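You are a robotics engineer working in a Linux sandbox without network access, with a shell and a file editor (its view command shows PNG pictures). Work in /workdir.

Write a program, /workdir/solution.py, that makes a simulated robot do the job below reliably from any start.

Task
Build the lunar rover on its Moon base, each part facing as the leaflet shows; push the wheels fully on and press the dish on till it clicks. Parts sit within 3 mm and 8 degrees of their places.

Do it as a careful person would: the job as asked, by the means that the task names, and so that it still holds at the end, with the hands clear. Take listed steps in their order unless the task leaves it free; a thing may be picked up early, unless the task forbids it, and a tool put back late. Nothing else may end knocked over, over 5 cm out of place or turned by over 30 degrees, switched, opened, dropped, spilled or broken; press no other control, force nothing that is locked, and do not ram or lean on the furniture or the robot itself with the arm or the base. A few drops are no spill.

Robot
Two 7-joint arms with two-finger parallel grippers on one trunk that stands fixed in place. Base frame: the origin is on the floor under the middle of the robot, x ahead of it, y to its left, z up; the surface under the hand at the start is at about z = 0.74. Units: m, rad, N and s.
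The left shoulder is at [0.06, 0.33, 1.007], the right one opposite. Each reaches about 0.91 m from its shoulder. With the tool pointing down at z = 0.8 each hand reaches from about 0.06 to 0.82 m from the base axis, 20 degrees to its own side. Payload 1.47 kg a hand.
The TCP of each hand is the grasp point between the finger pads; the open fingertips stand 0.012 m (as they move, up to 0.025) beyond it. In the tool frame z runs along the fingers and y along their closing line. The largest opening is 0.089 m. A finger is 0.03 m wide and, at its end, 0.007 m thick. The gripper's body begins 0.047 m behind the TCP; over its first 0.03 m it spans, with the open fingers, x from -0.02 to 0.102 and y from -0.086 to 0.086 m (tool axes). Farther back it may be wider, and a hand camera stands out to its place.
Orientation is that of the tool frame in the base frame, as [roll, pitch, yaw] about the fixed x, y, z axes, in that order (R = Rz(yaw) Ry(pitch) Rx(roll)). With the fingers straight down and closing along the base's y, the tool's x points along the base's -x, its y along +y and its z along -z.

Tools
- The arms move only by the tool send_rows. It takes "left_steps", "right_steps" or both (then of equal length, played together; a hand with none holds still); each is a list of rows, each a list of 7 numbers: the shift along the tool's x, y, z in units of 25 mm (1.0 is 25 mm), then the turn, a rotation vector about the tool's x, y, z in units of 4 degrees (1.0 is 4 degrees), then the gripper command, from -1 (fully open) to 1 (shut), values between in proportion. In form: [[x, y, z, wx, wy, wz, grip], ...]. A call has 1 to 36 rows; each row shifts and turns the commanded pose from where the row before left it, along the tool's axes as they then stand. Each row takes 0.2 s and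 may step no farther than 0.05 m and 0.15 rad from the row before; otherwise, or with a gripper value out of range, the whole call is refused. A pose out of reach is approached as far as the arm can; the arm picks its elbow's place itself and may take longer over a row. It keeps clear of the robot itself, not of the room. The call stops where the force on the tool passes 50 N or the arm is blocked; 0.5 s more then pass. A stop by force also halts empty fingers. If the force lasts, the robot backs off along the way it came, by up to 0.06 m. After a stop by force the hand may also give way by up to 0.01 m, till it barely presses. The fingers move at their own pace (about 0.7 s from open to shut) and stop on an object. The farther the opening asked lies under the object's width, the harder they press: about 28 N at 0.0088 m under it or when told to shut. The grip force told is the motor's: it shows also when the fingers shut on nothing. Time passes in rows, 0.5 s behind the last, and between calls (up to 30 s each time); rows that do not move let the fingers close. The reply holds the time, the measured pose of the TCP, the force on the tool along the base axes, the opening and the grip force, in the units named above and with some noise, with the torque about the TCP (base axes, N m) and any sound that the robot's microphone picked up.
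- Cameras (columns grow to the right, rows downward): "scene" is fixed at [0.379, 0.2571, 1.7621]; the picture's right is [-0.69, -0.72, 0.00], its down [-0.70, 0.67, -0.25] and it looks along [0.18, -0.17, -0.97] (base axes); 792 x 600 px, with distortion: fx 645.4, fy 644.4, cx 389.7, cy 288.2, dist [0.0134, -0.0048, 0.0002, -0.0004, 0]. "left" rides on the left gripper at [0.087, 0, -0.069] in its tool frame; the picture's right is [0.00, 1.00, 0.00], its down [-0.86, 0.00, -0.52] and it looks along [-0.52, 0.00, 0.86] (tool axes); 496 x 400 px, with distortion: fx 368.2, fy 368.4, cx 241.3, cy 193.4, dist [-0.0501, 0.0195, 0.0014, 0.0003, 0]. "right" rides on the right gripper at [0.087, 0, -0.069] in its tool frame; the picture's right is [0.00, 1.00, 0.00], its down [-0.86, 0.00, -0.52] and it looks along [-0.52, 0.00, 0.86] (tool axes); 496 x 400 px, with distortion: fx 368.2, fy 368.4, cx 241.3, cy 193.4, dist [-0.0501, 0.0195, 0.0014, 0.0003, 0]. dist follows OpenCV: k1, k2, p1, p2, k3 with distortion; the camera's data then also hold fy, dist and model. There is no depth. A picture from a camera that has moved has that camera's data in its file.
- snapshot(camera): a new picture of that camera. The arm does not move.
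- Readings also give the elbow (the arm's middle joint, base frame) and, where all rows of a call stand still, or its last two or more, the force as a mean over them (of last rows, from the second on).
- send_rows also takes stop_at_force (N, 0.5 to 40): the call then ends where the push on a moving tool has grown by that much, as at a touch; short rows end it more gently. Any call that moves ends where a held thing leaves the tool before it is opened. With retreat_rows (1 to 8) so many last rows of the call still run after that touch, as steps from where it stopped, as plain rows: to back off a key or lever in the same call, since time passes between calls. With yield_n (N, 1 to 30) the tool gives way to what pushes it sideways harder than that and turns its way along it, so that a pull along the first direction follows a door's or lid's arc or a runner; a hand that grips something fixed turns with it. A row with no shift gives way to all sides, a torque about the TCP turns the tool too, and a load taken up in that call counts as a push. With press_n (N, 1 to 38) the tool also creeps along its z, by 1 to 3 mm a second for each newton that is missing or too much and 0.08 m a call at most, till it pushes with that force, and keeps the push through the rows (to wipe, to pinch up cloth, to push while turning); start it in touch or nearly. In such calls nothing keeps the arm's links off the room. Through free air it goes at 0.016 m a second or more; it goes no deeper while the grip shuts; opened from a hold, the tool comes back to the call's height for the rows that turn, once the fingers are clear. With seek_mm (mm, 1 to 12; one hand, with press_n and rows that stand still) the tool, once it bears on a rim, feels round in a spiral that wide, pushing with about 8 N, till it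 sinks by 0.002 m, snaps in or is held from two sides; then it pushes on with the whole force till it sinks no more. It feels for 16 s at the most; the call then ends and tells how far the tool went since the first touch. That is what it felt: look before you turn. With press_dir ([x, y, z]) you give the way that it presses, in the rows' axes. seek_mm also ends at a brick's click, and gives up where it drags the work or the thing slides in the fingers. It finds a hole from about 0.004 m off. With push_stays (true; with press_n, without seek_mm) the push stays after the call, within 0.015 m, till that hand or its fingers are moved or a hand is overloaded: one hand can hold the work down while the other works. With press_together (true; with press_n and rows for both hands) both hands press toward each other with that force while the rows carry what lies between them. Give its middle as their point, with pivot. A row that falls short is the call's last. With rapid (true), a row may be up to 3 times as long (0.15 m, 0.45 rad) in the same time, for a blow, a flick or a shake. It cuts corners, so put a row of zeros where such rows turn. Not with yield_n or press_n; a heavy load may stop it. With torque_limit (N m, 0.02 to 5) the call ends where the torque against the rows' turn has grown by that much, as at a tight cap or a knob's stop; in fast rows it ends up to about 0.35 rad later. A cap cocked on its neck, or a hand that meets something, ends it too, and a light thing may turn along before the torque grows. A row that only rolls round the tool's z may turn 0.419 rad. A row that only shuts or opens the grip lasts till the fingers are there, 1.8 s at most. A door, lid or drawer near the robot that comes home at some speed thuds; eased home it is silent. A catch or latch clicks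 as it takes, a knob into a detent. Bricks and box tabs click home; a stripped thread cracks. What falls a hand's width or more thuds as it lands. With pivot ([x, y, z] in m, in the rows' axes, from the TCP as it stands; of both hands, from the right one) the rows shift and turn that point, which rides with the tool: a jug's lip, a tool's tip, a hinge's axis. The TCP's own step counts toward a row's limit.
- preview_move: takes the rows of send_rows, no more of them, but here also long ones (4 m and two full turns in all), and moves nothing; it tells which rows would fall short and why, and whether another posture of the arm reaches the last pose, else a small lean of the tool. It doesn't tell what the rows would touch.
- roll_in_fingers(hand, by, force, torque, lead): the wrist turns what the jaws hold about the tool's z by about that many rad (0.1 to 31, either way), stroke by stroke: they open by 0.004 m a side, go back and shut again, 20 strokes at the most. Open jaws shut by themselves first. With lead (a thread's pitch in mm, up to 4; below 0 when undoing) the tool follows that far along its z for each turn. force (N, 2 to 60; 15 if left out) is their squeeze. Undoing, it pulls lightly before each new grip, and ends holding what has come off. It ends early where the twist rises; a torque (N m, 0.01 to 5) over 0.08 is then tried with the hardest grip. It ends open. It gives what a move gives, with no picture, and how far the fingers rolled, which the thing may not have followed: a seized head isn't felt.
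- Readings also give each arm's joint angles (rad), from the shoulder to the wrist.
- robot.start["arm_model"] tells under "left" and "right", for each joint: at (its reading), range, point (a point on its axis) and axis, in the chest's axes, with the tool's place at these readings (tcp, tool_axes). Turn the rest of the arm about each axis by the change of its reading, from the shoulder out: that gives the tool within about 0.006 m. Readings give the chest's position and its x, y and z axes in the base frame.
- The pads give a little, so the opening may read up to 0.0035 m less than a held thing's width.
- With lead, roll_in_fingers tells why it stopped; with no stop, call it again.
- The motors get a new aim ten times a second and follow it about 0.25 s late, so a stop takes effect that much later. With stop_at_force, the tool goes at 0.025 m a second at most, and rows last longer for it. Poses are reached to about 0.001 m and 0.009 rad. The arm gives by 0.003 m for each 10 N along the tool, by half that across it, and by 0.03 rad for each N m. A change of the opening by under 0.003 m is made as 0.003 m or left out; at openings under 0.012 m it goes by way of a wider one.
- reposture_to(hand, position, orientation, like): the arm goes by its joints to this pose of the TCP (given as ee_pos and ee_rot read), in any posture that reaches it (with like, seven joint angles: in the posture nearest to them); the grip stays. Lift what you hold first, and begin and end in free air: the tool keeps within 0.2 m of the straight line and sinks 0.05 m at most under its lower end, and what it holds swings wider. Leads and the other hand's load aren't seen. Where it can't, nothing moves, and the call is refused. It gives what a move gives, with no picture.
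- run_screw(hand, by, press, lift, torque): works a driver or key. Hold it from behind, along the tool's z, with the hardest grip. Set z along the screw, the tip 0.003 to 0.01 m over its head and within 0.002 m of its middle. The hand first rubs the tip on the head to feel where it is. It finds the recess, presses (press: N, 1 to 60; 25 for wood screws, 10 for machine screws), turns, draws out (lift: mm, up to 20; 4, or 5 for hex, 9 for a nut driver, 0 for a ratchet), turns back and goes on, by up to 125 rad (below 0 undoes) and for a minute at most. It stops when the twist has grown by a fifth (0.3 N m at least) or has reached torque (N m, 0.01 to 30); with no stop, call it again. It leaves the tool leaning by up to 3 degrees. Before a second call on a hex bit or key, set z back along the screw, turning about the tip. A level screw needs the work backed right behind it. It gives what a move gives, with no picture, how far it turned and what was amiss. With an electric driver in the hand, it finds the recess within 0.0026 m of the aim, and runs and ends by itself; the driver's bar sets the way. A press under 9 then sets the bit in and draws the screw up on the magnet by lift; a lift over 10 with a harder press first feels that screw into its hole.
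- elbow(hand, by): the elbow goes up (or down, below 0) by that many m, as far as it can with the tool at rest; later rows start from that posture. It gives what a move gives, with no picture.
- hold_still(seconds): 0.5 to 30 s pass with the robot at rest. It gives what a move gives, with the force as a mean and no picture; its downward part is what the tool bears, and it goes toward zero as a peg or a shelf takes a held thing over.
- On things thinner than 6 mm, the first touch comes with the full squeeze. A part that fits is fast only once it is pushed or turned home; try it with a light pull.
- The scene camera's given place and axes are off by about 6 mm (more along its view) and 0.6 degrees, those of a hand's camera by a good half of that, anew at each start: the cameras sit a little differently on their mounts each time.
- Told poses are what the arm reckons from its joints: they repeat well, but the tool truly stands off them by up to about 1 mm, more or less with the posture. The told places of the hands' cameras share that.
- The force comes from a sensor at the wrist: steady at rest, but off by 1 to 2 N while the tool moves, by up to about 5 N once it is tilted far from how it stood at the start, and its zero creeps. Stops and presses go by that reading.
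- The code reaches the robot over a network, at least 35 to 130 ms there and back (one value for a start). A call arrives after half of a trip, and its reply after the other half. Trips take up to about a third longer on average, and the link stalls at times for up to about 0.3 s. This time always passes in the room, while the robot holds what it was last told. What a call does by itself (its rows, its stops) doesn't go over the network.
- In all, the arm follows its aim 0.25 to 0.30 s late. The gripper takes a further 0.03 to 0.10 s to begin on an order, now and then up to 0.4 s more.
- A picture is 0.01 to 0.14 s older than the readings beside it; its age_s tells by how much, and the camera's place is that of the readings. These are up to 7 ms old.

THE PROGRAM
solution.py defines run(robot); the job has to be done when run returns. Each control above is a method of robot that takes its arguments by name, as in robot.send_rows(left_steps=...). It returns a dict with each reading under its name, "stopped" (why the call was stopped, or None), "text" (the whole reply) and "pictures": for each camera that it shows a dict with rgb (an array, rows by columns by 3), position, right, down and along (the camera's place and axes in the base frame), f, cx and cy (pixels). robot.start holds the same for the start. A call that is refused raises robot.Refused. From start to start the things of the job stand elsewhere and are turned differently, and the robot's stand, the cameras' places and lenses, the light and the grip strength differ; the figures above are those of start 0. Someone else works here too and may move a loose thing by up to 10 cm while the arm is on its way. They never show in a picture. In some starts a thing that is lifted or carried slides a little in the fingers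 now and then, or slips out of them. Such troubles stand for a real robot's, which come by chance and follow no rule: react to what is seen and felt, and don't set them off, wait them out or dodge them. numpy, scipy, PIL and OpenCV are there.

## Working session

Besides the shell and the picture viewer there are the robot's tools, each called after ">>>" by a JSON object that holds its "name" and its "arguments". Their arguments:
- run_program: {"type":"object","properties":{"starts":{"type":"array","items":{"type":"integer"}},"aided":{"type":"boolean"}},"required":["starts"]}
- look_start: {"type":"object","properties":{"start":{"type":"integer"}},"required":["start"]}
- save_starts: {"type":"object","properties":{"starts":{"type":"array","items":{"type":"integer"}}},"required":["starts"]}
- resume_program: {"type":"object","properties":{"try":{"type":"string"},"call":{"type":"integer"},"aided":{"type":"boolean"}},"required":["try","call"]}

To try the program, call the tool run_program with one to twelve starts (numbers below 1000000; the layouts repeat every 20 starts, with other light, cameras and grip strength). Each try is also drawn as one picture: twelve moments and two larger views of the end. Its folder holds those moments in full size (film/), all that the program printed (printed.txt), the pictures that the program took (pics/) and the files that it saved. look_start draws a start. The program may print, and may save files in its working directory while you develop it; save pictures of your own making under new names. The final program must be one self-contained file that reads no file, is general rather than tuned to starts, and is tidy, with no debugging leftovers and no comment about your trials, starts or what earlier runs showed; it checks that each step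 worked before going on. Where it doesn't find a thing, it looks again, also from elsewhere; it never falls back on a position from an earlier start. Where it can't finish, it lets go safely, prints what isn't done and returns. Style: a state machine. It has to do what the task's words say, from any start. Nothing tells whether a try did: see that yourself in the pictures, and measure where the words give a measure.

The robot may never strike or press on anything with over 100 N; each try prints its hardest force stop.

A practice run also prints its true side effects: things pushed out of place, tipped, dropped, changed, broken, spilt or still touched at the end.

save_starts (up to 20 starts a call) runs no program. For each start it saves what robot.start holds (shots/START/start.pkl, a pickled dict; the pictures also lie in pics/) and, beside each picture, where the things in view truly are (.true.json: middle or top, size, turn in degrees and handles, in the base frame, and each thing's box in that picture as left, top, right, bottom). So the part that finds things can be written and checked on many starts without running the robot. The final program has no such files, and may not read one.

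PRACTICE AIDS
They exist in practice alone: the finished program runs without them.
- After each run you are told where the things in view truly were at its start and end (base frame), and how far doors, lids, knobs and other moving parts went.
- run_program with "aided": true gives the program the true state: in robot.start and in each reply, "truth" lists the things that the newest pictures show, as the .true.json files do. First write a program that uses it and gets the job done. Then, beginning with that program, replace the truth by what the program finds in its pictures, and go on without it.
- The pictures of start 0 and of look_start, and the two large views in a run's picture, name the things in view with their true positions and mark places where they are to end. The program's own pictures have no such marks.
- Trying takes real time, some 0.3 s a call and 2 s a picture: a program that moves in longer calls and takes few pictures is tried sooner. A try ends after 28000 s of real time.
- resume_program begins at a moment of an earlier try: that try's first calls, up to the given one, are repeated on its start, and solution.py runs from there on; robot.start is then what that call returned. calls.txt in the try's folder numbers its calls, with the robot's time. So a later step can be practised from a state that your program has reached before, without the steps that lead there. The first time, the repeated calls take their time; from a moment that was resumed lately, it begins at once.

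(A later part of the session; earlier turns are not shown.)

```bash
cd /workdir/dev; cat p3_view.py p4_fit.py
```

```text
# ---------------------------------------------------------------- pictures

class View:
    """A hand camera's picture, with its lens and the pose of the tool that carried it."""

    def __init__(self, picture, position, opening, eye):
        self.rgb = cv2.GaussianBlur(np.asarray(picture["rgb"], np.float32), (0, 0), 0.6)
        self.size = np.array(self.rgb.shape[1::-1])
        self.focal = np.array([picture["f"], picture.get("fy", picture["f"])], float)
        self.centre = np.array([picture["cx"], picture["cy"]], float)
        self.dist = np.array(picture.get("dist", np.zeros(5)), float)
        axes = Rotation.from_matrix(np.array([picture["right"], picture["down"], picture["along"]], float).T)
        self.tool = frame(position, axes.as_matrix() @ MOUNT[:3, :3].T)
        self.opening, self.eye = opening, eye

    @property
    def pose(self):
        return self.tool @ MOUNT @ self.eye

    def blockers(self, things=()):
        """The triangles of the fingers and of these things, in the camera's axes."""
        to_camera = inverse(self.pose)
        return np.concatenate([apply(to_camera @ self.tool, fingers_shape(self.opening).tris)]
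                              + [apply(to_camera @ thing.pose, thing.shape.tris) for thing in things])

    def pixels(self, points):
        """Pixels of points given in the camera's axes."""
        depth = np.maximum(points[..., 2], 1e-3)
        x, y = np.clip(points[..., 0] / depth, -1.2, 1.2), np.clip(points[..., 1] / depth, -1.2, 1.2)
        k1, k2, p1, p2, k3 = self.dist
        rr = x * x + y * y
        gain = 1 + rr * (k1 + rr * (k2 + rr * k3))
        return np.stack([x * gain + 2 * p1 * x * y + p2 * (rr + 2 * x * x),
                         y * gain + p1 * (rr + 2 * y * y) + 2 * p2 * x * y], -1) * self.focal + self.centre

    def project(self, points):
        return self.pixels(apply(inverse(self.pose), points))

    def inside(self, pixels, border=3):
        return np.all((pixels >= border) & (pixels <= self.size - 1 - border), -1)

    def on_plane(self, pixels, height):
        """Where the rays of these pixels meet a level plane."""
        matrix = np.array([[self.focal[0], 0, self.centre[0]], [0, self.focal[1], self.centre[1]], [0, 0, 1]])
        flat = cv2.undistortPoints(np.array(pixels, float).reshape(-1, 1, 2), matrix, self.dist).reshape(-1, 2)
        pose = self.pose
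        rays = np.c_[flat, np.ones(len(flat))] @ pose[:3, :3].T
        return pose[:3, 3] + rays * (height - pose[2, 3]) / np.minimum(rays[:, 2:], -0.05)

    @cached_property
    def edges(self):
        """For eight directions, how clearly each pixel lies on or next to an edge across that direction."""
        gx, gy = (cv2.Sobel(self.rgb, -1, k, 1 - k, scale=1 / 8) for k in (1, 0))
        xx, xy, yy = (np.sum(a * b, 2) for a, b in ((gx, gx), (gx, gy), (gy, gy)))
        energy, heading = xx + yy, np.arctan2(2 * xy, xx - yy)
        clear = energy / (energy + (0.06 * (self.rgb.mean(2) + 40)) ** 2)
        maps = [clear * np.maximum(np.cos(heading - k * np.pi / 4), 0) ** 2 for k in range(8)]
        return np.array([cv2.GaussianBlur(item.astype(np.float32), (0, 0), 0.8) for item in maps])


def lookup(image, pixels):
    pixels = pixels.astype(np.float32)
    return cv2.remap(image, pixels[..., 0], pixels[..., 1], cv2.INTER_LINEAR, borderMode=cv2.BORDER_REPLICATE)


class Trace:
    """Points along the edges of a shape that a view should show."""

    def __init__(self, shape, local, view, blockers, spacing=3.0):
        eye = inverse(local)[:3, 3]
        facing = np.einsum("eki,ei->ek", shape.normals, unit(eye - shape.ends.mean(1)))
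        rim = (facing[:, 0] > 0) != (facing[:, 1] > 0)
        weight = np.where(rim, shape.outline, shape.crease * (facing.min(1) > 0.12))
        edges = np.flatnonzero(weight > 0)
        ends = view.pixels(apply(local, shape.ends[edges]))
        reach = np.r_[0, np.cumsum(np.minimum(np.linalg.norm(ends[:, 1] - ends[:, 0], axis=1), 600))]
        marks = np.arange(spacing / 2, reach[-1], spacing)
        index = np.searchsorted(reach, marks) - 1
        edge, share = edges[index], (marks - reach[index]) / np.diff(reach)[index]
        way = shape.ends[edge, 1] - shape.ends[edge, 0]
        points = shape.ends[edge, 0] + way * share[:, None]
        seen = apply(local, points)
        pixels = view.pixels(seen)
        keep = view.inside(pixels) & (seen[:, 2] > 0.03)
        keep[keep] = ~hidden(seen[keep], np.r_[apply(local, shape.tris), blockers])
        self.points, self.pixels, self.weight = points[keep], pixels[keep], weight[edge[keep]]
        ahead = view.pixels(apply(local, self.points + 0.1 * MM * unit(way[keep]))) - self.pixels
        self.normal = unit(ahead[:, ::-1] * (1, -1))

    def contrast(self, view, offsets):
        """The picture's step and brightness at each offset (pixels, half a pixel apart) across each point."""
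        offsets = np.r_[offsets[0] - 1, offsets[0] - 0.5, offsets, offsets[-1] + 0.5, offsets[-1] + 1]
        across = self.pixels[:, None] + offsets[None, :, None] * self.normal[:, None]
        along = self.normal[:, None, ::-1] * (1, -1)
        colour = sum(lookup(view.rgb, across + k * along) for k in (-1.2, 0, 1.2)) / 3
        step = colour[:, 3:-1] - colour[:, 1:-3]
        return np.linalg.norm(step, axis=2), (colour[:, 4:] + colour[:, :-4]).mean(2) / 2
# ---------------------------------------------------------------- fitting shapes to pictures

def slopes(trace, local, view):
    """How far each point of a trace moves across its edge with each of the shape's six motions."""
    steps = view.pixels(apply(local, trace.points)[:, None] + 1e-5 * np.eye(3)) - trace.pixels[:, None]
    slope = np.einsum("nki,ni->nk", steps, trace.normal) / 1e-5 @ local[:3, :3]
    return np.c_[slope, np.cross(trace.points, slope)]


def match(trace, view, sigma):
    """The offset of the picture's edge from each point of a trace, and how much to trust it."""
    limit = max(2.0, np.ceil(2.5 * sigma))
    offsets = np.arange(-limit, limit + 0.01, 0.5)
    step, level = trace.contrast(view, offsets)
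    strength = (step / (level + 40))[:, 1:-1]
    clear = strength ** 2 / (strength ** 2 + 0.08 ** 2)
    clear *= (step[:, 1:-1] >= step[:, :-2]) & (step[:, 1:-1] > step[:, 2:])
    best = np.argmax(clear * np.sqrt(strength) * np.exp(-0.5 * (offsets[1:-1] / sigma) ** 2), 1)
    rows = np.arange(len(best))
    before, peak, after = (step[rows, best + k] for k in range(3))
    vertex = 0.25 * (before - after) / np.minimum(before - 2 * peak + after, -1e-6)
    offset = offsets[best + 1] + np.clip(vertex, -0.5, 0.5)
    return offset, clear[rows, best] * np.exp(-0.5 * (offset / sigma) ** 2)


def refine(shape, pose, views, slack, others=(), prior=None, sigmas=(3, 2, 1.5, 1, 0.8)):
    """Fits a shape's pose to the views' edges; slack is how far it may go (mm and degrees, own axes).

    Gives the pose and its support: the share of the shape's edges that the pictures bear out.
    """
    stiffness = np.diag(1 / (np.array(slack, float) * np.repeat((MM, DEG), 3)) ** 2)
    blockers = [view.blockers(others) if others is not None else np.zeros((0, 3, 3)) for view in views]
    to_prior, support = inverse(pose if prior is None else prior), 0.0
    for sigma in sigmas:
        normal, pull = stiffness.copy(), -stiffness @ twist_of(to_prior @ pose)
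        found = expected = 0.0
        for view, blocker in zip(views, blockers):
            local = inverse(view.pose) @ pose
            trace = Trace(shape, local, view, blocker)
            if len(trace.points) < 8:
                continue
            offset, trust = match(trace, view, sigma)
            slope = slopes(trace, local, view)
            weighted = slope.T * (trust * trace.weight) / max(sigma, 1.0) ** 2
            normal += weighted @ slope
            pull += weighted @ offset
            found += trust @ trace.weight
            expected += trace.weight.sum()
        pose = pose @ nudge(np.linalg.solve(normal, pull))
        support = found / (expected + 5)
    return pose, support


def shift_scores(maps, layers, pixels, weight, reach):
    """The weighted sum of maps[layer] over the pixels, for each shift of them all by up to reach."""
    steps = np.arange(-reach, reach + 1)
    x, y = (np.clip(np.rint(pixels[:, k, None]).astype(int) + steps, 0, maps.shape[2 - k] - 1) for k in (0, 1))
    return np.tensordot(weight, maps[layers[:, None, None], y[:, :, None], x[:, None, :]], 1)


def edge_scores(trace, view, reach):
    layers = np.rint(np.arctan2(trace.normal[:, 1], trace.normal[:, 0]) * 8 / np.pi).astype(int) % 8
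    return shift_scores(view.edges, layers, trace.pixels, trace.weight / (trace.weight.sum() + 5), reach)


def best_shift(scores):
    row, column = np.unravel_index(np.argmax(scores), scores.shape)
    return scores[row, column], np.array([column, row]) - len(scores) // 2


def slide(pose, point, view, shift, normal=EZ):
    """Moves a pose within a plane so that this point of it goes by that many pixels in the view."""
    basis = np.linalg.svd(normal[None])[2][1:]
    pixel = view.project(point)
    slope = (view.project(point + MM * basis) - pixel) / MM
    return shifted(pose, np.linalg.lstsq(slope.T, shift, rcond=None)[0] @ basis)


def locate(shape, pose, view, slack, others=(), reach=20, turns=(0,), axis=EZ):
    """Finds a shape near a pose: tries turns about the axis and shifts across it, then refines the best."""
    blockers, to_camera, trials = view.blockers(others), inverse(view.pose), []
    for angle in turns:
        turned = frame(pose[:3, 3], rot(axis * angle * DEG) @ pose[:3, :3])
        trace = Trace(shape, to_camera @ turned, view, blockers, 4)
        if len(trace.points) >= 8:
            score, shift = best_shift(edge_scores(trace, view, reach))
            trials.append((score, slide(turned, apply(turned, trace.points.mean(0)), view, shift, axis)))
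    starts = [pose] + [start for _, start in sorted(trials, key=lambda trial: -trial[0])[:1]]
    return max((refine(shape, start, [view], slack, others) for start in starts), key=lambda fit: fit[1])


def calibrate(views):
    """How the camera truly sits on its mount, from the open fingers in these views; None if they don't show."""
    view = copy(views[0])
    view.rgb, view.tool, view.eye = np.max([item.rgb for item in views], 0), inverse(MOUNT), np.eye(4)
    marks = Shape().add(finger_marks(np.mean([item.opening for item in views])), view.tool)
    slack, nominal = (3, 3, 3, 0.3, 0.3, 0.3), np.eye(4)
    starts = [frame((x * MM, y * MM, 0)) for x in (-4, 0, 4) for y in (-4, 0, 4)]
    pose, support = max((refine(marks, start, [view], slack, None, nominal, (9, 6, 4, 3, 2, 1.5, 1, 1))
                         for start in starts), key=lambda fit: fit[1])
    return inverse(pose) if support > 0.5 else None
```

```bash
cd /workdir/dev; cat p6_arm.py p7_plan.py
```

```text
# ---------------------------------------------------------------- the arms

def pointing(swing, spin):
    """The tool's axes when it is headed by spin and then leant from straight down by swing."""
    return rot(swing) @ rot(EZ * spin) @ DOWN


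def swing_of(poses):
    axis = np.cross(-EZ, poses[..., :3, 2])
    return unit(axis) * np.arctan2(np.linalg.norm(axis, axis=-1), -poses[..., 2, 2])[..., None]


def spin_of(poses):
    upright = np.swapaxes(rot(swing_of(poses)), -1, -2) @ poses[..., :3, :3] @ DOWN
    return np.arctan2(upright[..., 1, 0], upright[..., 0, 0])


def gap_between(pose, other):
    """How far apart two poses are: in m and in rad."""
    twist = twist_of(inverse(pose) @ other)
    return np.linalg.norm(twist[:3]), np.linalg.norm(twist[3:])


class Arm:
    """One arm with its gripper and camera. Rows are steps from the pose last asked for: that is aim."""

    def __init__(self, robot, name):
        self.robot, self.name, self.reply = robot, name, robot.start
        self.side = 1 if name == "left" else -1
        self.shoulder = np.array([0.06, 0.33 * self.side, self.reply["chest position"][2]])
        self.aim = self.tool
        self.spin = self.side * ((self.side * spin_of(self.aim) + np.pi / 2) % (2 * np.pi) - np.pi / 2)
        self.grip = -1.0
        self.eye = np.eye(4)

    def read(self, what):
        return np.array(self.reply[f"{self.name}_{what}"], float)

    @property
    def tool(self):
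        return frame(self.read("ee_pos"), Rotation.from_euler("xyz", self.read("ee_rot")).as_matrix())

    @property
    def opening(self):
        return float(self.read("opening"))

    def posture(self, poses):
        """For tool poses: how far the wrist is from the shoulder, its roll from one stop, and the spin for that."""
        along = poses[..., :3, 2]
        back = self.shoulder - (poses[..., :3, 3] - 0.247 * along)
        out = 0.076 * unit(back - np.sum(back * along, -1, keepdims=True) * along) - back
        bearing = np.arctan2(out[..., 1], out[..., 0])
        roll = (self.side * (spin_of(poses) - bearing)) % (2 * np.pi)
        return np.linalg.norm(out, axis=-1), roll, bearing + self.side * roll

    def row(self, start, end):
        twist = twist_of(inverse(start) @ end)
        return [*(twist[:3] / 0.025).tolist(), *(twist[3:] / (4 * DEG)).tolist(), self.grip]

    def send(self, poses, **options):
        """Goes through the poses, a row to each; tells whether it got to the last."""
        for first in range(0, len(poses), 36):
            chain = [self.aim] + poses[first:first + 36]
            rows = [self.row(start, end) for start, end in zip(chain, chain[1:])]
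            self.reply = self.robot.send_rows(**{f"{self.name}_steps": rows}, **options)
            distance, angle = gap_between(chain[-1], self.tool)
            arrived = not self.reply["stopped"] and distance < 4 * MM and angle < 2.5 * DEG
            self.aim = chain[-1] @ nudge(twist_of(inverse(chain[-1]) @ self.tool) * (0.5 if arrived else 1.0))
            for pose in chain:
                self.spin += wrap(spin_of(pose) - self.spin)
            self.spin += wrap(spin_of(self.aim) - self.spin)
            if not arrived:
                return False
        return True

    def glide(self, *goals, pace=0.035, **options):
        """Goes to each goal in a straight line, turning the way round that the wrist allows."""
        poses, start, spin = [], self.aim, self.spin
        for goal in goals:
            turn = wrap(spin_of(goal) - spin)
            if abs(turn) > 10 * DEG:
                turn = self.posture(goal)[2] - spin
            shift, lean = goal[:3, 3] - start[:3, 3], swing_of(goal) - swing_of(start)
            count = int(max(np.linalg.norm(shift) / pace, (abs(turn) + np.linalg.norm(lean)) / 0.145)) + 1
            for share in np.arange(1, count + 1) / count:
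                axes = pointing(swing_of(start) + share * lean, spin + share * turn)
                poses.append(frame(start[:3, 3] + share * shift, axes))
            poses.append(goal)
            start, spin = goal, spin + turn
        return self.send(poses, **options)

    def settle(self, goal):
        """Takes out the last millimetre by what the arm reads."""
        for _ in range(4):
            distance, angle = gap_between(goal, self.tool)
            if distance < 0.5 * MM and angle < 0.6 * DEG:
                return
            self.aim = self.tool
            self.glide(goal, pace=0.005)

    def spread(self, opening):
        """Sets the fingers that far apart; 0 grips."""
        self.grip = float(np.clip(1 - 2 * opening / OPEN, -1, 1))
        self.send([self.aim])

    def look(self):
        self.reply = self.robot.hold_still(seconds=0.5)
        picture = self.robot.snapshot(camera=self.name)["pictures"][self.name]
        return View(picture, self.read("ee_pos"), self.opening, self.eye)

    def viewpoint(self, target, distance, roll, slant):
        """The tool pose whose camera looks at the target from that far, slant off straight down."""
        out = np.array(target) - self.shoulder
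        heading = np.arctan2(out[1], out[0]) + self.side * roll
        camera = rot(EZ * heading) @ rot(EY * (CAMERA_PITCH - slant)) @ DOWN @ MOUNT[:3, :3]
        return frame(target - distance * camera[:, 2], camera) @ inverse(MOUNT)

    @property
    def parking(self):
        return frame((0.30, 0.48 * self.side, 1.02), pointing((0, 0, 0), self.side * 90 * DEG))
# ---------------------------------------------------------------- grips and their planning

# Where each part can be held: closing axis, middle of the grip (mm), width (mm), and a cost.
HOLDS = {
    "chassis": [(EX, (0, -6, 30), 84.8, 0)],
    "wheel": [(EY, (0, 0, 0), 53.4, 0), (EX, (0, 0, 20), 17.2, 4)],
    "fender": [(EX, (12.8, 0, 26.5), 40.4, 0), (EY, (-1, 0, 23), 21.8, 1)],
    "seat": [(EY, (0, 14.2, 40), 5.6, 0), (EY, (0, 0.2, 14.2), 33.4, 1), (EX, (0, 14, 36), 33.4, 2)],
    "console": [(EY, (0, 0, 34), 15.6, 0), (EX, (0, 0, 34), 27.5, 0.5)],
    "camera": [(EX, (0, 2, 32), 15.4, 0), (EY, (0, -3.5, 30), 34.4, 2)],
    "mast": [(EY, (0, 0, 28), 11.8, 0)],
    "dish": [(EY, (0, 0, 29), 12, 0), (EY, (0, 0, 19.5), 54, 12)],
}
SPREAD = 5 * MM  # how far each finger stands off a part before the grip
RELEASE = 3.5 * MM  # and after it
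MAX_STRETCH = 0.63


@lru_cache(None)
def symmetries(kind):
    """The turns that leave a part looking as before."""
    angles = np.arange(0, 360, 15) * DEG
    if kind == "wheel":
        return np.array([frame(rotation=rot(EZ * flip) @ rot(EX * a)) for flip in (0, np.pi) for a in angles])
    if kind in ("mast", "dish"):
        return np.array([frame(rotation=rot(EZ * a)) for a in angles])
    return np.eye(4)[None]


@dataclass(eq=False)
class Grip:
    """The tool's pose in a part's axes, the width held, and how poor a grip that is."""
    pose: np.ndarray
    width: float
    cost: float

    def opening(self, gap):
        return min(max(self.width + 2 * gap, 0.014), OPEN)


def box_distance(points, low, high):
    return np.linalg.norm(np.maximum(np.maximum(low - points, points - high), 0), axis=1).min(initial=1.0)


def hand_boxes(width, opening):
    """The room that the hand takes while it comes in open and shuts: boxes in the tool's axes, for y > 0."""
    tip, inner, outer = finger_reach(width) + MM, width / 2, opening / 2
    return np.array([[(-0.016, inner, -0.050), (0.016, outer + 0.008, tip)],
                     [(-0.009, inner, -0.050), (0.009, outer + 0.016, tip - 0.012)],
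                     [(-0.020, inner, -0.050), (0.020, outer + 0.038, tip - 0.045)],
                     [(-0.048, 0, -0.300), (0.045, 0.075, -0.042)],
                     [(0.045, 0, -0.100), (0.106, 0.025, -0.046)]])


def hand_corners(tool, width, opening):
    boxes = hand_boxes(width, opening)
    corners = [boxes[:, (i, j, k), (0, 1, 2)] for i in (0, 1) for j in (0, 1) for k in (0, 1)]
    return apply(tool, np.concatenate([corner * (1, side, 1) for corner in corners for side in (-1, 1)]))


@lru_cache(None)
def grips(kind):
    """All the ways to hold a part: the fingers leant about the closing axis, shifted, deep or shallow."""
    found = []
    for (axis, middle, width, cost), sign, lean in product(HOLDS[kind], (1, -1), np.arange(-180, 180, 10)):
        closing, width = sign * axis, width * MM
        along = rot(closing * lean * DEG) @ -EZ
        axes = np.array([np.cross(closing, along), closing, along]).T
        local = (SHAPES[kind].cloud - np.array(middle) * MM) @ axes
        wider = local[np.abs(local[:, 1]) > width / 2 + 0.6 * MM] / MM
        for depth, shift in product((4, 7, 10, 13), (0, -7, 7, -11, 11)):
            if local[:, 2].min() / MM < depth - 62 and kind != "chassis":
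                continue
            if np.any((np.abs(wider[:, 0] - shift) < 17) & (np.abs(wider[:, 2] - depth + 18) < 20)):
                continue
            tcp = np.array(middle) * MM + axes @ (shift * MM, 0, depth * MM - finger_reach(width))
            weakness = max(0, 10 - depth) ** 2 / 12 + shift ** 2 / 70
            found.append(Grip(frame(tcp, axes), width, cost + weakness))
    return found


class Room:
    """What the hand must keep clear of: the things seen, the table, and whatever stands behind them."""

    def __init__(self, things, extent):
        self.cloud = np.concatenate([np.zeros((0, 3))] + [thing.cloud for thing in things])
        self.backs = np.array([(np.cos(angle), np.sin(angle), -0.55) for angle in (0, 15 * DEG)])
        self.limits = (extent[:, :2] @ self.backs[:, :2].T).max(0) + 0.025 + self.backs[:, 2] * TABLE

    def around(self, point, radius=0.15):
        room = copy(self)
        room.cloud = self.cloud[np.linalg.norm(self.cloud[:, :2] - point[:2], axis=1) < radius]
        return room

    def clearance(self, tool, width, opening):
        corners = hand_corners(tool, width, opening)
        lowest = corners[:, 2].min()
        points = apply(inverse(tool), self.cloud[self.cloud[:, 2] > lowest - 6 * MM])
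        points[:, 1] = np.abs(points[:, 1])
        return min(lowest - FLOORS[1], *(box_distance(points, *box) for box in hand_boxes(width, opening)))

    def overhang(self, tool):
        """How far the hand's camera stands out over where nothing has been looked at."""
        return max(0.0, (self.backs @ apply(tool, (0.105, 0, -0.05)) - self.limits).max())

    def top_along(self, start, end, radius):
        """The height of the tallest thing within radius of a line."""
        way, points = (end - start)[:2], self.cloud[:, :2] - start[:2]
        share = np.clip(points @ way / max(way @ way, 1e-9), 0, 1)
        near = np.linalg.norm(points - share[:, None] * way, axis=1) < radius
        return self.cloud[near, 2].max(initial=TABLE + 0.03)


def strain(arm, tools):
    """How hard these tool poses are for an arm; infinite where it can't take them."""
    lean = np.arccos(np.clip(-tools[..., 2, 2], -1, 1)) / DEG
    cost = np.full(lean.shape, np.inf)
    upright = lean < 52
    if upright.any():
        stretch, roll, _ = arm.posture(tools[upright])
        from_stop = np.minimum(roll, 2 * np.pi - roll) / DEG
        cost[upright] = np.where(stretch < MAX_STRETCH, 0, np.inf) + (
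            lean[upright] / 10 + (lean[upright] / 25) ** 2 + (np.maximum(stretch - 0.59, 0) / 0.02) ** 2
            + np.maximum(25 - from_stop, 0) ** 2 / 150)
    return cost


class Site:
    """One end of a move: the poses that a part has or may take there, and what they cost with each grip."""

    def __init__(self, arm, kind, poses, room, gap, options, watch=None):
        self.room, self.gap, self.options = room.around(poses[0][:3, 3]), gap, options
        self.poses = (np.array(poses)[:, None] @ symmetries(kind)).reshape(-1, 4, 4)
        self.tools = self.poses @ np.array([grip.pose for grip in options])[:, None]
        self.costs = strain(arm, self.tools)
        if watch is not None:
            seen = self.tools[..., :2, 3] + 0.05 * self.tools[..., :2, 0]
            self.costs += np.linalg.norm(seen - watch[:2], axis=-1) / 0.04
        self.bounds = self.costs.min(1)

    def best(self, index, limit):
        """The least cost of a grip here, and the part's pose for it."""
        grip, pose = self.options[index], None
        for k in np.argsort(self.costs[index]):
            if self.costs[index, k] >= limit:
                break
            tool = self.tools[index, k]
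            clear = self.room.clearance(tool, grip.width, grip.opening(self.gap)) / MM
            cost = self.costs[index, k] + max(0, 5 - clear) ** 2 / 2.5 + self.room.overhang(tool) / 0.004
            if clear > 1 and cost < limit:
                limit, pose = cost, self.poses[k]
        return (np.inf, None) if pose is None else (limit, pose)


@dataclass(eq=False)
class Move:
    """A part taken by one arm with one grip from one pose to another."""
    arm: Arm
    thing: Thing
    grip: Grip
    start: np.ndarray
    end: np.ndarray
    cost: float


def best_move(arm, thing, source, target, limit=np.inf):
    """The cheapest move between two sites, or None."""
    own = np.array([grip.cost for grip in source.options])
    bounds, move = own + source.bounds + target.bounds, None
    for index in np.argsort(bounds)[:250]:
        if bounds[index] >= limit:
            break
        placing, end = target.best(index, limit - own[index] - source.bounds[index])
        if end is None:
            continue
        picking, start = source.best(index, limit - own[index] - placing)
        if start is not None:
            limit = own[index] + picking + placing
            move = Move(arm, thing, source.options[index], start, end, limit)
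    return move
```

```bash
cd /workdir/dev; cat p8_build.py; cat tail.py stub.py build.sh x1.py lib.py show.py
```

```text
# ---------------------------------------------------------------- the job

STANDING = (4, 4, 0.3, 0.1, 0.1, 5)  # slack of a thing that stands on a known floor: mm and degrees
IN_HAND = (3, 0.3, 3, 0.7, 5, 0.7)  # and of one between the fingers, in the tool's axes
SURVEY = (("left", 0.55, 0.07), ("left", 0.55, 0.36), ("right", 0.55, 0.0), ("right", 0.55, -0.27))
MAX_SETBACKS = 8


def locate_in(axes, thing, view, slack, others=(), **search):
    """locate with the slack counted about other axes than the thing's own."""
    offset = inverse(axes) @ thing.pose
    axes, support = locate(Shape().add(thing.shape, offset), axes, view, slack, others, **search)
    return axes @ offset, support


class Builder:
    """The state machine: each state is a method that gives the next one."""

    def __init__(self, robot):
        self.arms = {name: Arm(robot, name) for name in ("left", "right")}
        self.places = leaflet()
        self.base, self.loose, self.extent = None, [], None
        self.place = self.move = self.held = None
        self.calibrated, self.setbacks = set(), 0

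    def run(self):
        state = self.survey
        while state:
            state = state()

    # ------------------------------------------------------------ what is known

    @property
    def built(self):
        return [place.part for place in self.places if place.part]

    def things(self, but=None):
        return [thing for thing in [self.base] + self.built + self.loose if thing and thing is not but]

    def room(self, but=None):
        return Room(self.things(but), self.extent)

    def host(self, place):
        return next(thing for thing in [self.base] + self.built if thing.kind == place.host)

    def goal(self, place):
        return self.host(place).pose @ place.pose

    def other(self, arm):
        return next(item for item in self.arms.values() if item is not arm)

    def setback(self, reason, state):
        print(f"{self.place.kind}: {reason}")
        self.setbacks += 1
        return state if self.setbacks <= MAX_SETBACKS else self.give_up

    # ------------------------------------------------------------ getting about

    def headroom(self, arm, pose, top):
        """How far a tool pose must rise for the hand and its load to pass over that height."""
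        points = hand_corners(pose, arm.opening, arm.opening)
        if self.held is not None and arm is self.move.arm:
            points = np.r_[points, apply(pose @ self.held, self.move.thing.shape.cloud)]
        return max(0.0, top + 0.02 - points[:, 2].min())

    def travel(self, arm, goal, back=EZ):
        """Rises, and goes across to a pose that lies back from the goal just enough to clear all things."""
        start, top = arm.aim, TABLE + 0.14
        if self.extent is not None:
            load = self.move.thing if self.held is not None and arm is self.move.arm else None
            top = self.room(load).top_along(start[:3, 3], goal[:3, 3], 0.13)
        return arm.glide(shifted(start, EZ * self.headroom(arm, start, top)),
                         shifted(goal, back / back[2] * self.headroom(arm, goal, top)))

    def make_way(self, arm):
        """Parks the other arm."""
        other = self.other(arm)
        if gap_between(other.aim, other.parking)[0] > 0.02:
            self.travel(other, other.parking)

    # ------------------------------------------------------------ measuring

    def measure_rover(self, view, others=()):
        """Fits the chassis with the parts on its studs, and carries all that is built along with it."""
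        chassis = self.built[0]
        level = planar(*chassis.pose[:2, 3], TABLE + self.places[0].pose[2, 3], yaw_of(chassis.pose))
        body = Shape().add(chassis.shape, np.eye(4))
        for place in self.places:
            if place.part and place.host == "chassis" and place.kind not in ("wheel", "mast"):
                body.add(place.part.shape, place.pose)
        others = [thing for thing in self.built if thing.kind in ("wheel", "mast", "dish")] + list(others)
        pose, support = locate(body, level, view, (4, 4, 0.4, 0.2, 0.2, 3), others, turns=(-2, 0, 2))
        if support > 0.35:
            change = pose @ inverse(chassis.pose)
            for thing in self.built:
                thing.pose = change @ thing.pose
        return support > 0.35

    def measure_held(self, view):
        """Checks that the part is still between the fingers, and follows it if it has slid."""
        thing, pads = self.move.thing, view.tool @ frame(EZ * (finger_reach(view.opening) - 8 * MM))
        thing.pose = view.tool @ self.held
        if view.opening < self.move.grip.width - 3.5 * MM:
            return False
        pose, support = locate_in(pads, thing, view, IN_HAND, turns=(-10, -5, 0, 5, 10), axis=pads[:3, 1])
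        if support > 0.3 and np.linalg.norm(
                view.project(apply(pose, thing.shape.cloud)) - view.project(thing.cloud), axis=1).mean() > 2:
            thing.pose, self.held = pose, inverse(view.tool) @ pose
        return support > 0.3

    def measure_host(self, view):
        """Finds what the held part goes on, in the same picture as the part."""
        thing = self.move.thing
        if self.place.host != "base":
            if not self.measure_rover(view, [thing]):
                return False
            if self.place.host == "mast":
                mast = self.host(self.place)
                mast.pose = locate(mast.shape, mast.pose, view, (0.4, 0.4, 0.3, 1.5, 1.5, 1), [thing], reach=6)[0]
            return True
        view = self.other(self.move.arm).look()
        seen, support = locate(thing.shape, thing.pose, view, (4, 4, 0.1, 0.1, 0.1, 1), reach=8)
        pose, base_support = locate(self.base.shape, self.base.pose, view, STANDING, [Thing(thing.kind, seen)])
        if min(support, base_support) > 0.3:
            self.base.pose = thing.pose @ inverse(seen) @ pose
        return min(support, base_support) > 0.3

    def tool_for(self, back):
        """The tool's pose for the held part to stand that far short of its place."""
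        goal = self.goal(self.place)
        way = self.host(self.place).pose[:3, :3] @ self.place.way
        wanted = self.move.end @ self.move.grip.pose
        tools = shifted(goal, -way * back) @ symmetries(self.place.kind) @ inverse(self.held)
        return min(tools, key=lambda tool: gap_between(tool, wanted)[1])

    # ------------------------------------------------------------ states

    def survey(self):
        """Looks over the whole table and lists what lies there."""
        views = {name: [] for name in self.arms}
        for name, x, y in SURVEY:
            arm = self.arms[name]
            if self.extent is not None:
                self.make_way(arm)
            arm.grip = -1.0
            self.travel(arm, arm.viewpoint((x, y, TABLE), 0.42, 25 * DEG, 20 * DEG))
            views[name].append(arm.look())
        for name, arm in self.arms.items():
            if name not in self.calibrated:
                eye = calibrate(views[name])
                if eye is not None:
                    arm.eye = eye
                    self.calibrated.add(name)
            for view in views[name]:
                view.eye = arm.eye
        found = find_things(views["left"] + views["right"], self.built)
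        self.base = next((thing for thing in found if thing.kind == "base"), self.base)
        self.loose = [thing for thing in found if thing.kind != "base"]
        if self.extent is None:
            self.extent = np.concatenate([thing.cloud for thing in found])
        return self.choose

    def choose(self):
        """Takes the leaflet's next step and plans which arm brings which part."""
        kind = next((place.kind for place in self.places if not place.part), None)
        if kind is None:
            return self.finish
        plans = [(self.plan(place), place) for place in self.places if place.kind == kind and not place.part]
        self.move, self.place = max(plans, key=lambda plan: plan[0].cost if plan[0] else -1)
        if not self.move:
            return self.setback("no part within reach", self.survey)
        return self.approach

    def plan(self, place):
        move, options = None, grips(place.kind)
        for arm in self.arms.values():
            target = Site(arm, place.kind, [self.goal(place)], Room([self.base] + self.built, self.extent),
                          RELEASE, options, self.base.middle)
            for thing in self.loose:
                if thing.kind == place.kind:
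                    source = Site(arm, thing.kind, [thing.pose], self.room(thing), SPREAD, options)
                    move = best_move(arm, thing, source, target, move.cost if move else np.inf) or move
        return move

    def approach(self):
        """Goes over the part and looks whether it stands as thought."""
        arm, thing, grip = self.move.arm, self.move.thing, self.move.grip
        self.make_way(arm)
        tool = self.move.start @ grip.pose
        arm.grip = -1.0
        if not self.travel(arm, tool, -tool[:3, 2]):
            return self.setback("the hand didn't get there", self.survey)
        pose, support = locate_in(frame(thing.middle), thing, arm.look(), STANDING, self.things(thing),
                                  turns=(-8, -4, 0, 4, 8))
        if support < 0.35:
            return self.setback("not where it was", self.survey)
        self.move.start, thing.pose = pose @ inverse(thing.pose) @ self.move.start, pose
        return self.grasp

    def grasp(self):
        """Comes down round the part, grips it, and sees how it sits in the fingers."""
        arm, thing, grip = self.move.arm, self.move.thing, self.move.grip
        tool = self.move.start @ grip.pose
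        above = shifted(tool, -tool[:3, 2] * (arm.aim[2, 3] - tool[2, 3]) / -tool[2, 2])
        arm.spread(grip.opening(SPREAD))
        arm.glide(above)
        arm.settle(above)
        if not arm.glide(tool, pace=0.005, stop_at_force=4):
            arm.glide(above)
            return self.setback("the fingers met something", self.survey)
        arm.settle(tool)
        arm.spread(0)
        view = arm.look()
        centred = shifted(self.move.start, view.tool[:3, 1] * (view.tool[:3, 1] @ (view.tool - tool)[:3, 3]))
        thing.pose = centred
        pose, support = locate_in(frame(thing.middle), thing, view, (3, 3, 0.1, 0.1, 0.1, 3), reach=8)
        if support < 0.3 or not -3.5 * MM < view.opening - grip.width < 2 * MM:
            arm.spread(grip.opening(SPREAD))
            arm.glide(above)
            return self.setback("the grip failed", self.survey)
        thing.pose, self.held = pose, inverse(view.tool) @ pose
        return self.carry

    def carry(self):
        arm = self.move.arm
        if not self.travel(arm, self.tool_for(self.place.depth + 4 * MM)):
            return self.lost
        if self.place.host == "base":
            watcher = self.other(arm)
            self.travel(watcher, watcher.viewpoint(self.base.middle, 0.40, 30 * DEG, 45 * DEG))
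        return self.align

    def align(self):
        """Brings the part before its place, by two looks: from above, and from there."""
        arm = self.move.arm
        for gap in (4 * MM, 2.5 * MM):
            view = arm.look()
            if not self.measure_held(view):
                return self.lost
            if not self.measure_host(view):
                return self.setback("its place isn't where it was", self.give_up)
            gate = self.tool_for(self.place.depth + gap)
            above = shifted(gate, EZ * max(0.0, arm.aim[2, 3] - gate[2, 3]))
            arm.glide(above)
            if not arm.glide(gate, pace=0.005, stop_at_force=4):
                return self.setback("met something on the way down", self.give_up)
            arm.settle(gate)
        return self.insert

    def insert(self):
        arm = self.move.arm
        home = self.tool_for(0)
        way = self.host(self.place).pose[:3, :3] @ self.place.way
        arm.glide(self.tool_for(-1.5 * MM), pace=0.002, stop_at_force=6 if self.place.kind == "wheel" else 4)
        short = way @ (home - arm.tool)[:3, 3]
        if self.place.kind == "dish":
            arm.send([arm.aim] * 15, press_n=25)
        elif short > 2.5 * MM:
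            arm.send([arm.aim] * 3, press_n=8, seek_mm=4, press_dir=(arm.tool[:3, :3].T @ way).tolist())
        return self.release

    def release(self):
        """Lets go, backs off and looks whether the part sits in its place."""
        arm, thing = self.move.arm, self.move.thing
        thing.pose = self.tool_for(0) @ self.held
        arm.spread(self.move.grip.opening(RELEASE))
        self.held = None
        arm.glide(arm.aim @ frame(-EZ * 0.045), pace=0.01)
        self.loose.remove(thing)
        arm.spread(OPEN)
        view = arm.look()
        if self.place.host != "base":
            self.measure_rover(view, [thing])
        goal = self.goal(self.place)
        pose, support = locate(thing.shape, goal, view, (2, 2, 2, 2, 2, 3), self.things(), reach=10)
        thing.pose = goal if self.place.host != "base" else pose
        self.place.part, self.setbacks = thing, 0
        return self.choose

    def lost(self):
        self.held = None
        return self.setback("slipped out of the fingers", self.survey)

    def finish(self):
        for arm in self.arms.values():
            self.travel(arm, arm.parking)

    def give_up(self):
        print("Not done:", ", ".join(place.kind for place in self.places if not place.part))


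def run(robot):
    Builder(robot).run()
# ---- dev: logging and checkpoints
import pickle,time,os,sys
np.set_printoptions(suppress=True,linewidth=220)
LOG={'views':[],'fits':[],'states':[]}; CK={}; _F=None
def log(*a):
    global _F
    _F=_F or open('dev.txt','w'); print(*a,file=_F,flush=True)
def tw(T): t=twist_of(T); return '%s %s'%((t[:3]*1e3).round(1),(t[3:]/DEG).round(1))
class Spy:
    def __init__(s,r): s.r=r; s.start=r.start; s.Refused=r.Refused; s.n=0; s.pic=0; s.last=r.start
    def __getattr__(s,k):
        f=getattr(s.r,k)
        def g(**a):
            s.n+=1; r=f(**a); s.last=r
            if k=='snapshot': s.pic+=1
            if k=='send_rows':
                h='left' if 'left_steps' in a else 'right'; o={x:y for x,y in a.items() if 'steps' not in x}
                extra={x:y for x,y in r.items() if not x.startswith(('left','right','chest')) and x not in('stopped','text','clock','pictures','truth')}
                if o or r['stopped'] or extra or VERBOSE: log('   #%d t%.0f'%(s.n,r['clock']),h[0],len(a[h+'_steps']),o or '',r[h+'_ee_pos'],'F',r[h+'_wrist_force'],'o',r[h+'_opening'],(r['stopped'] or '')[:160],extra or '')
            return r
        return g
VERBOSE=False
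_look=Arm.look
def look(s):
    v=_look(s); v.truth=s.robot.last.get('truth') or []; v.id=len(LOG['views'])
    if isinstance(v.truth,dict): v.truth=v.truth.get('things',[])
    LOG['views'].append(dict(cam=s.name,pic=s.robot.pic,tool=v.tool,opening=v.opening,eye=s.eye,truth=v.truth,focal=v.focal,centre=v.centre,dist=v.dist,clock=s.reply['clock'],joints=s.read('joint angles')))
    return v
Arm.look=look
_locate=locate
def locate(shape,pose,view,slack,others=(),**k):
    p,q=_locate(shape,pose,view,slack,others,**k)
    who=sys._getframe(1).f_code.co_name
    if who=='locate_in': who=sys._getframe(2).f_code.co_name
    if who not in QUIET:
        log('   v%d %s sup %.2f moved'%(view.id,who,q),tw(inverse(pose)@p))
        LOG['fits'].append(dict(view=view.id,who=who,shape={k:v for k,v in shape.__dict__.items() if k!='cloud'},pose=p,prior=pose,support=q,others=[(t.kind,t.pose) for t in others]))
    return p,q
QUIET=()
_send=Arm.send
def send(s,poses,**o):
    ok=_send(s,poses,**o)
    if not ok and not s.reply['stopped'] and not o: log('   SHORT',s.name,tw(inverse(poses[-1])@s.tool),s.read('joint angles'),s.reply['text'][-300:])
    return ok
Arm.send=send
def dump(b):
    rs=[(a,a.robot,a.reply) for a in b.arms.values()]
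    for a,_,r in rs: a.robot=None; a.reply={k:v for k,v in r.items() if k!='pictures'}
    def enc(o,memo):
        if id(o) in memo: return ('ref',id(o))
        if type(o).__name__ in('Builder','Arm','Thing','Place','Move','Grip'):
            memo[id(o)]=1; return ('obj',id(o),type(o).__name__,{k:enc(v,memo) for k,v in o.__dict__.items()})
        if isinstance(o,list): return ('list',[enc(v,memo) for v in o])
        if isinstance(o,dict): return ('dict',{k:enc(v,memo) for k,v in o.items()})
        return ('val',o)
    d=pickle.dumps(enc(b,{}))
    for a,r,p in rs: a.robot=r; a.reply=p
    return d
def load(d,robot):
    memo={}
    def dec(e):
        if e[0]=='ref': return memo[e[1]]
        if e[0]=='obj':
            o=memo[e[1]]=object.__new__(globals()[e[2]]); o.__dict__.update({k:dec(v) for k,v in e[3].items()}); return o
        if e[0]=='list': return [dec(v) for v in e[1]]
        if e[0]=='dict': return {k:dec(v) for k,v in e[1].items()}
        return e[1]
    old=dec(pickle.loads(d)); b=Builder(robot); b.__dict__.update(old.__dict__)
    for a in b.arms.values(): a.robot=robot
    return b
RESUME=None; STOP=None; HOOK=None
def run(robot):
    spy=Spy(robot); t0=time.time()
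    if RESUME:
        name,d=pickle.load(open('/workdir/runs/%s/ck.pkl'%RESUME[0],'rb'))[RESUME[1]]
        b=load(d,spy); state=getattr(b,name); spy.n=RESUME[1]
    else: b=Builder(spy); state=b.survey
    try:
        if HOOK: state=HOOK(b,state)
        while state:
            n=state.__name__; CK[spy.n]=(n,dump(b))
            if STOP and STOP(b,n): break
            m=b.move; extra=''
            if n=='approach': extra='%s %s cost %.1f w%.0f lean %.0f/%.0f roll %.0f/%.0f'%(m.arm.name,(m.thing.pose[:3,3]*1e3).round(),m.cost,m.grip.width*1e3,*[np.linalg.norm(swing_of(p@m.grip.pose))/DEG for p in(m.start,m.end)],*[m.arm.posture(p@m.grip.pose)[1]/DEG for p in(m.start,m.end)])
            if n=='release' and b.place: extra='off '+tw(inverse(b.tool_for(0)@b.held)@m.arm.tool@b.held)
            log('#%d t%.0f r%.0f'%(spy.n,spy.last.get('clock',0) or 0,time.time()-t0),n.upper(),b.place.kind if b.place else '',extra)
            state=state()
    finally:
        pickle.dump(LOG,open('log.pkl','wb')); pickle.dump(CK,open('ck.pkl','wb'))
        print('real %.0f s, calls %d, pics %d'%(time.time()-t0,spy.n,spy.pic))
# ---- dev: truth instead of detection
TRUTH={}
def _from_truth(o):
    k=[k for k in ('base','chassis','wheel','fender','seat','console','camera','mast','dish') if k in o['name']]
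    if not k: return None
    k=k[0]; c=o['centre']; z=o['foot_top_z'][0]
    if k=='wheel': return Thing(k,planar(c[0],c[1],z+.0267,-90*DEG))
    off={'chassis':(0,7.5,0),'fender':(-12.8,0,0),'camera':(0,3.6,0)}.get(k,(0,0,0))
    return Thing(k,planar(c[0],c[1],z,o.get('yaw',0)*DEG)@frame(np.array(off)*MM))
def find_things(views,built):
    out=[]
    for v in views[::-1]:
        for o in v.truth:
            t=_from_truth(o)
            if t and not any(q.kind==t.kind and np.linalg.norm(q.middle-t.middle)<.012 for q in out+built): out.append(t)
    return out
#!/bin/bash
# build.sh            -> final solution.py ; build.sh tail.py stub.py x.py -> dev build
cd /workdir/dev
python3 - "$@" <<'P'
import glob,sys
parts=sorted(glob.glob('p[0-9]_*.py'))+sys.argv[1:]
open('../solution.py','w').write('\n\n\n'.join(open(p).read().strip('\n') for p in parts)+'\n')
P
python3 -m py_compile ../solution.py && wc -l ../solution.py
RESUME=('007_start2',75)
def HOOK(b,state):
    arm=b.move.arm
    C0=b.built[0].pose.copy(); way=C0[:3,:3]@b.place.way
    def rep(t):
        P=inverse(C0)@arm.tool@b.held
        log(t,(P[:3,3]*1e3).round(1),'F',(C0[:3,:3].T@arm.read('wrist_force')).round(1),(arm.reply['stopped'] or '')[:90],arm.reply.get('heard',''))
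    def raw(d,n=1,**o):
        R=arm.tool[:3,:3]; row=[*(R.T@np.array(d)*1e-3/n/.025).tolist(),0,0,0,arm.grip]
        arm.reply=arm.robot.send_rows(**{arm.name+'_steps':[row]*n},**o)
    def see():
        v=arm.look(); b.measure_held(v); b.measure_rover(v,[b.move.thing]); log('  wheel in chassis',tw(inverse(b.built[0].pose)@v.tool@b.held)[:22],'chassis',tw(inverse(C0)@b.built[0].pose))
    arm.glide(b.tool_for(3*MM),pace=.002,stop_at_force=6); rep('near'); see()
    for k in range(12):
        raw(way*.7); rep('push')
        if k%3==2: see()
    for k in range(14):
        raw(-way*.7); rep('pull')
        if k%4==3: see()
    see()
import pickle,json,glob,sys,os,time
_here=os.path.dirname(os.path.abspath(__file__))
for _f in sorted(glob.glob(_here+'/p[0-9]_*.py')): exec(compile(open(_f).read(),_f,'exec'))
np.set_printoptions(suppress=True,linewidth=200)
def start(s): return pickle.load(open(f'/workdir/shots/{s}/start.pkl','rb'))
def from_truth(o):
    k=[k for k in ('base','chassis','wheel','fender','seat','console','camera','mast','dish') if k in o['name']]
    if not k: return None
    k=k[0]; c=o['centre']; z=o['foot_top_z'][0]
    if k=='wheel': return Thing(k,planar(c[0],c[1],z+.0267,o['yaw']*DEG))
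    off={'chassis':(0,7.5,0),'fender':(-12.8,0,0),'camera':(0,3.6,0)}.get(k,(0,0,0))
    return Thing(k,planar(c[0],c[1],z,o.get('yaw',0)*DEG)@frame(np.array(off)*MM))
def truth(s):
    seen={}
    for f in glob.glob(f'/workdir/shots/{s}/pics/*.true.json'):
        for o in json.load(open(f))['things']: seen[(o['name'],tuple(o['centre']))]=o
    out=[t for t in map(from_truth,seen.values()) if t]
    f=[t for t in out if t.kind=='fender']; fy=np.median([yaw_of(t.pose) for t in f])
    for t in out:
        if t.kind=='wheel': t.pose=planar(*t.pose[:3,3],fy)
    return out
def draw(view,things,scale=2,crop=None,gamma=1):
    im=cv2.resize((255*(np.clip(view.rgb,0,255)/255)**gamma).astype(np.uint8),None,fx=scale,fy=scale,interpolation=cv2.INTER_CUBIC)
    inv=inverse(view.pose)
    for t in things:
        tr=Trace(t.shape,inv@t.pose,view,view.blockers([q for q in things if q is not t]),6/scale)
        for u in (tr.pixels+.5)*scale-.5: cv2.circle(im,(int(u[0]*16),int(u[1]*16)),12,(255,0,255),-1,cv2.LINE_AA,4)
    return np.ascontiguousarray(im[::-1,::-1])
def mont(ims,cols,name='/workdir/pics/m.png'):
    h=max(i.shape[0] for i in ims); w=max(i.shape[1] for i in ims)
    ims=[np.pad(i,((0,h-i.shape[0]),(0,w-i.shape[1]),(0,0))) for i in ims]; ims+=[np.zeros_like(ims[0])]*(-len(ims)%cols)
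    cv2.imwrite(name,np.vstack([np.hstack(ims[i:i+cols]) for i in range(0,len(ims),cols)])[...,::-1])
class Run:
    def __init__(s,name):
        s.dir=sorted(glob.glob(f'/workdir/runs/{name}*'))[0]; s.log=pickle.load(open(s.dir+'/log.pkl','rb'))
        s.pics=[f for f in sorted(glob.glob(s.dir+'/pics/*.png')) if not os.path.basename(f).startswith('000')]
        s.pics=s.pics[len(s.pics)-max(v['pic'] for v in s.log['views']):]
    def view(s,i):
        d=s.log['views'][i]; C=d['tool']@MOUNT
        p=dict(rgb=cv2.imread(s.pics[d['pic']-1])[...,::-1],f=d['focal'][0],fy=d['focal'][1],cx=d['centre'][0],cy=d['centre'][1],dist=d['dist'],right=C[:3,0],down=C[:3,1],along=C[:3,2])
        eye=d['eye'] if not np.allclose(d['eye'],np.eye(4)) else [v['eye'] for v in s.log['views'] if v['cam']==d['cam']][-1]
        v=View(p,d['tool'][:3,3],d['opening'],eye); v.truth=d['truth']; v.id=i; v.cam=d['cam']; return v
    def fits(s,i):
        out=[]
        for f in s.log['fits']:
            if f['view']==i:
                sh=Shape(); sh.__dict__.update(f['shape']); out.append(type('F',(),dict(f,shape=sh,others=[Thing(*o) for o in f['others']]))())
        return out
from lib import *
r=Run(sys.argv[1]); ids=eval(sys.argv[2]); cols=int(sys.argv[3]); sc=float(sys.argv[4]); ims=[]
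for i in ids:
    v=r.view(i); im=draw(v,r.fits(i) if len(sys.argv)<6 else [],sc,gamma=.8)
    cv2.putText(im,'v%d '%i+' '.join('%.2f'%f.support for f in r.fits(i)),(5,im.shape[0]-8),0,.6,(255,255,0),2); ims.append(im)
mont(ims,cols)
```

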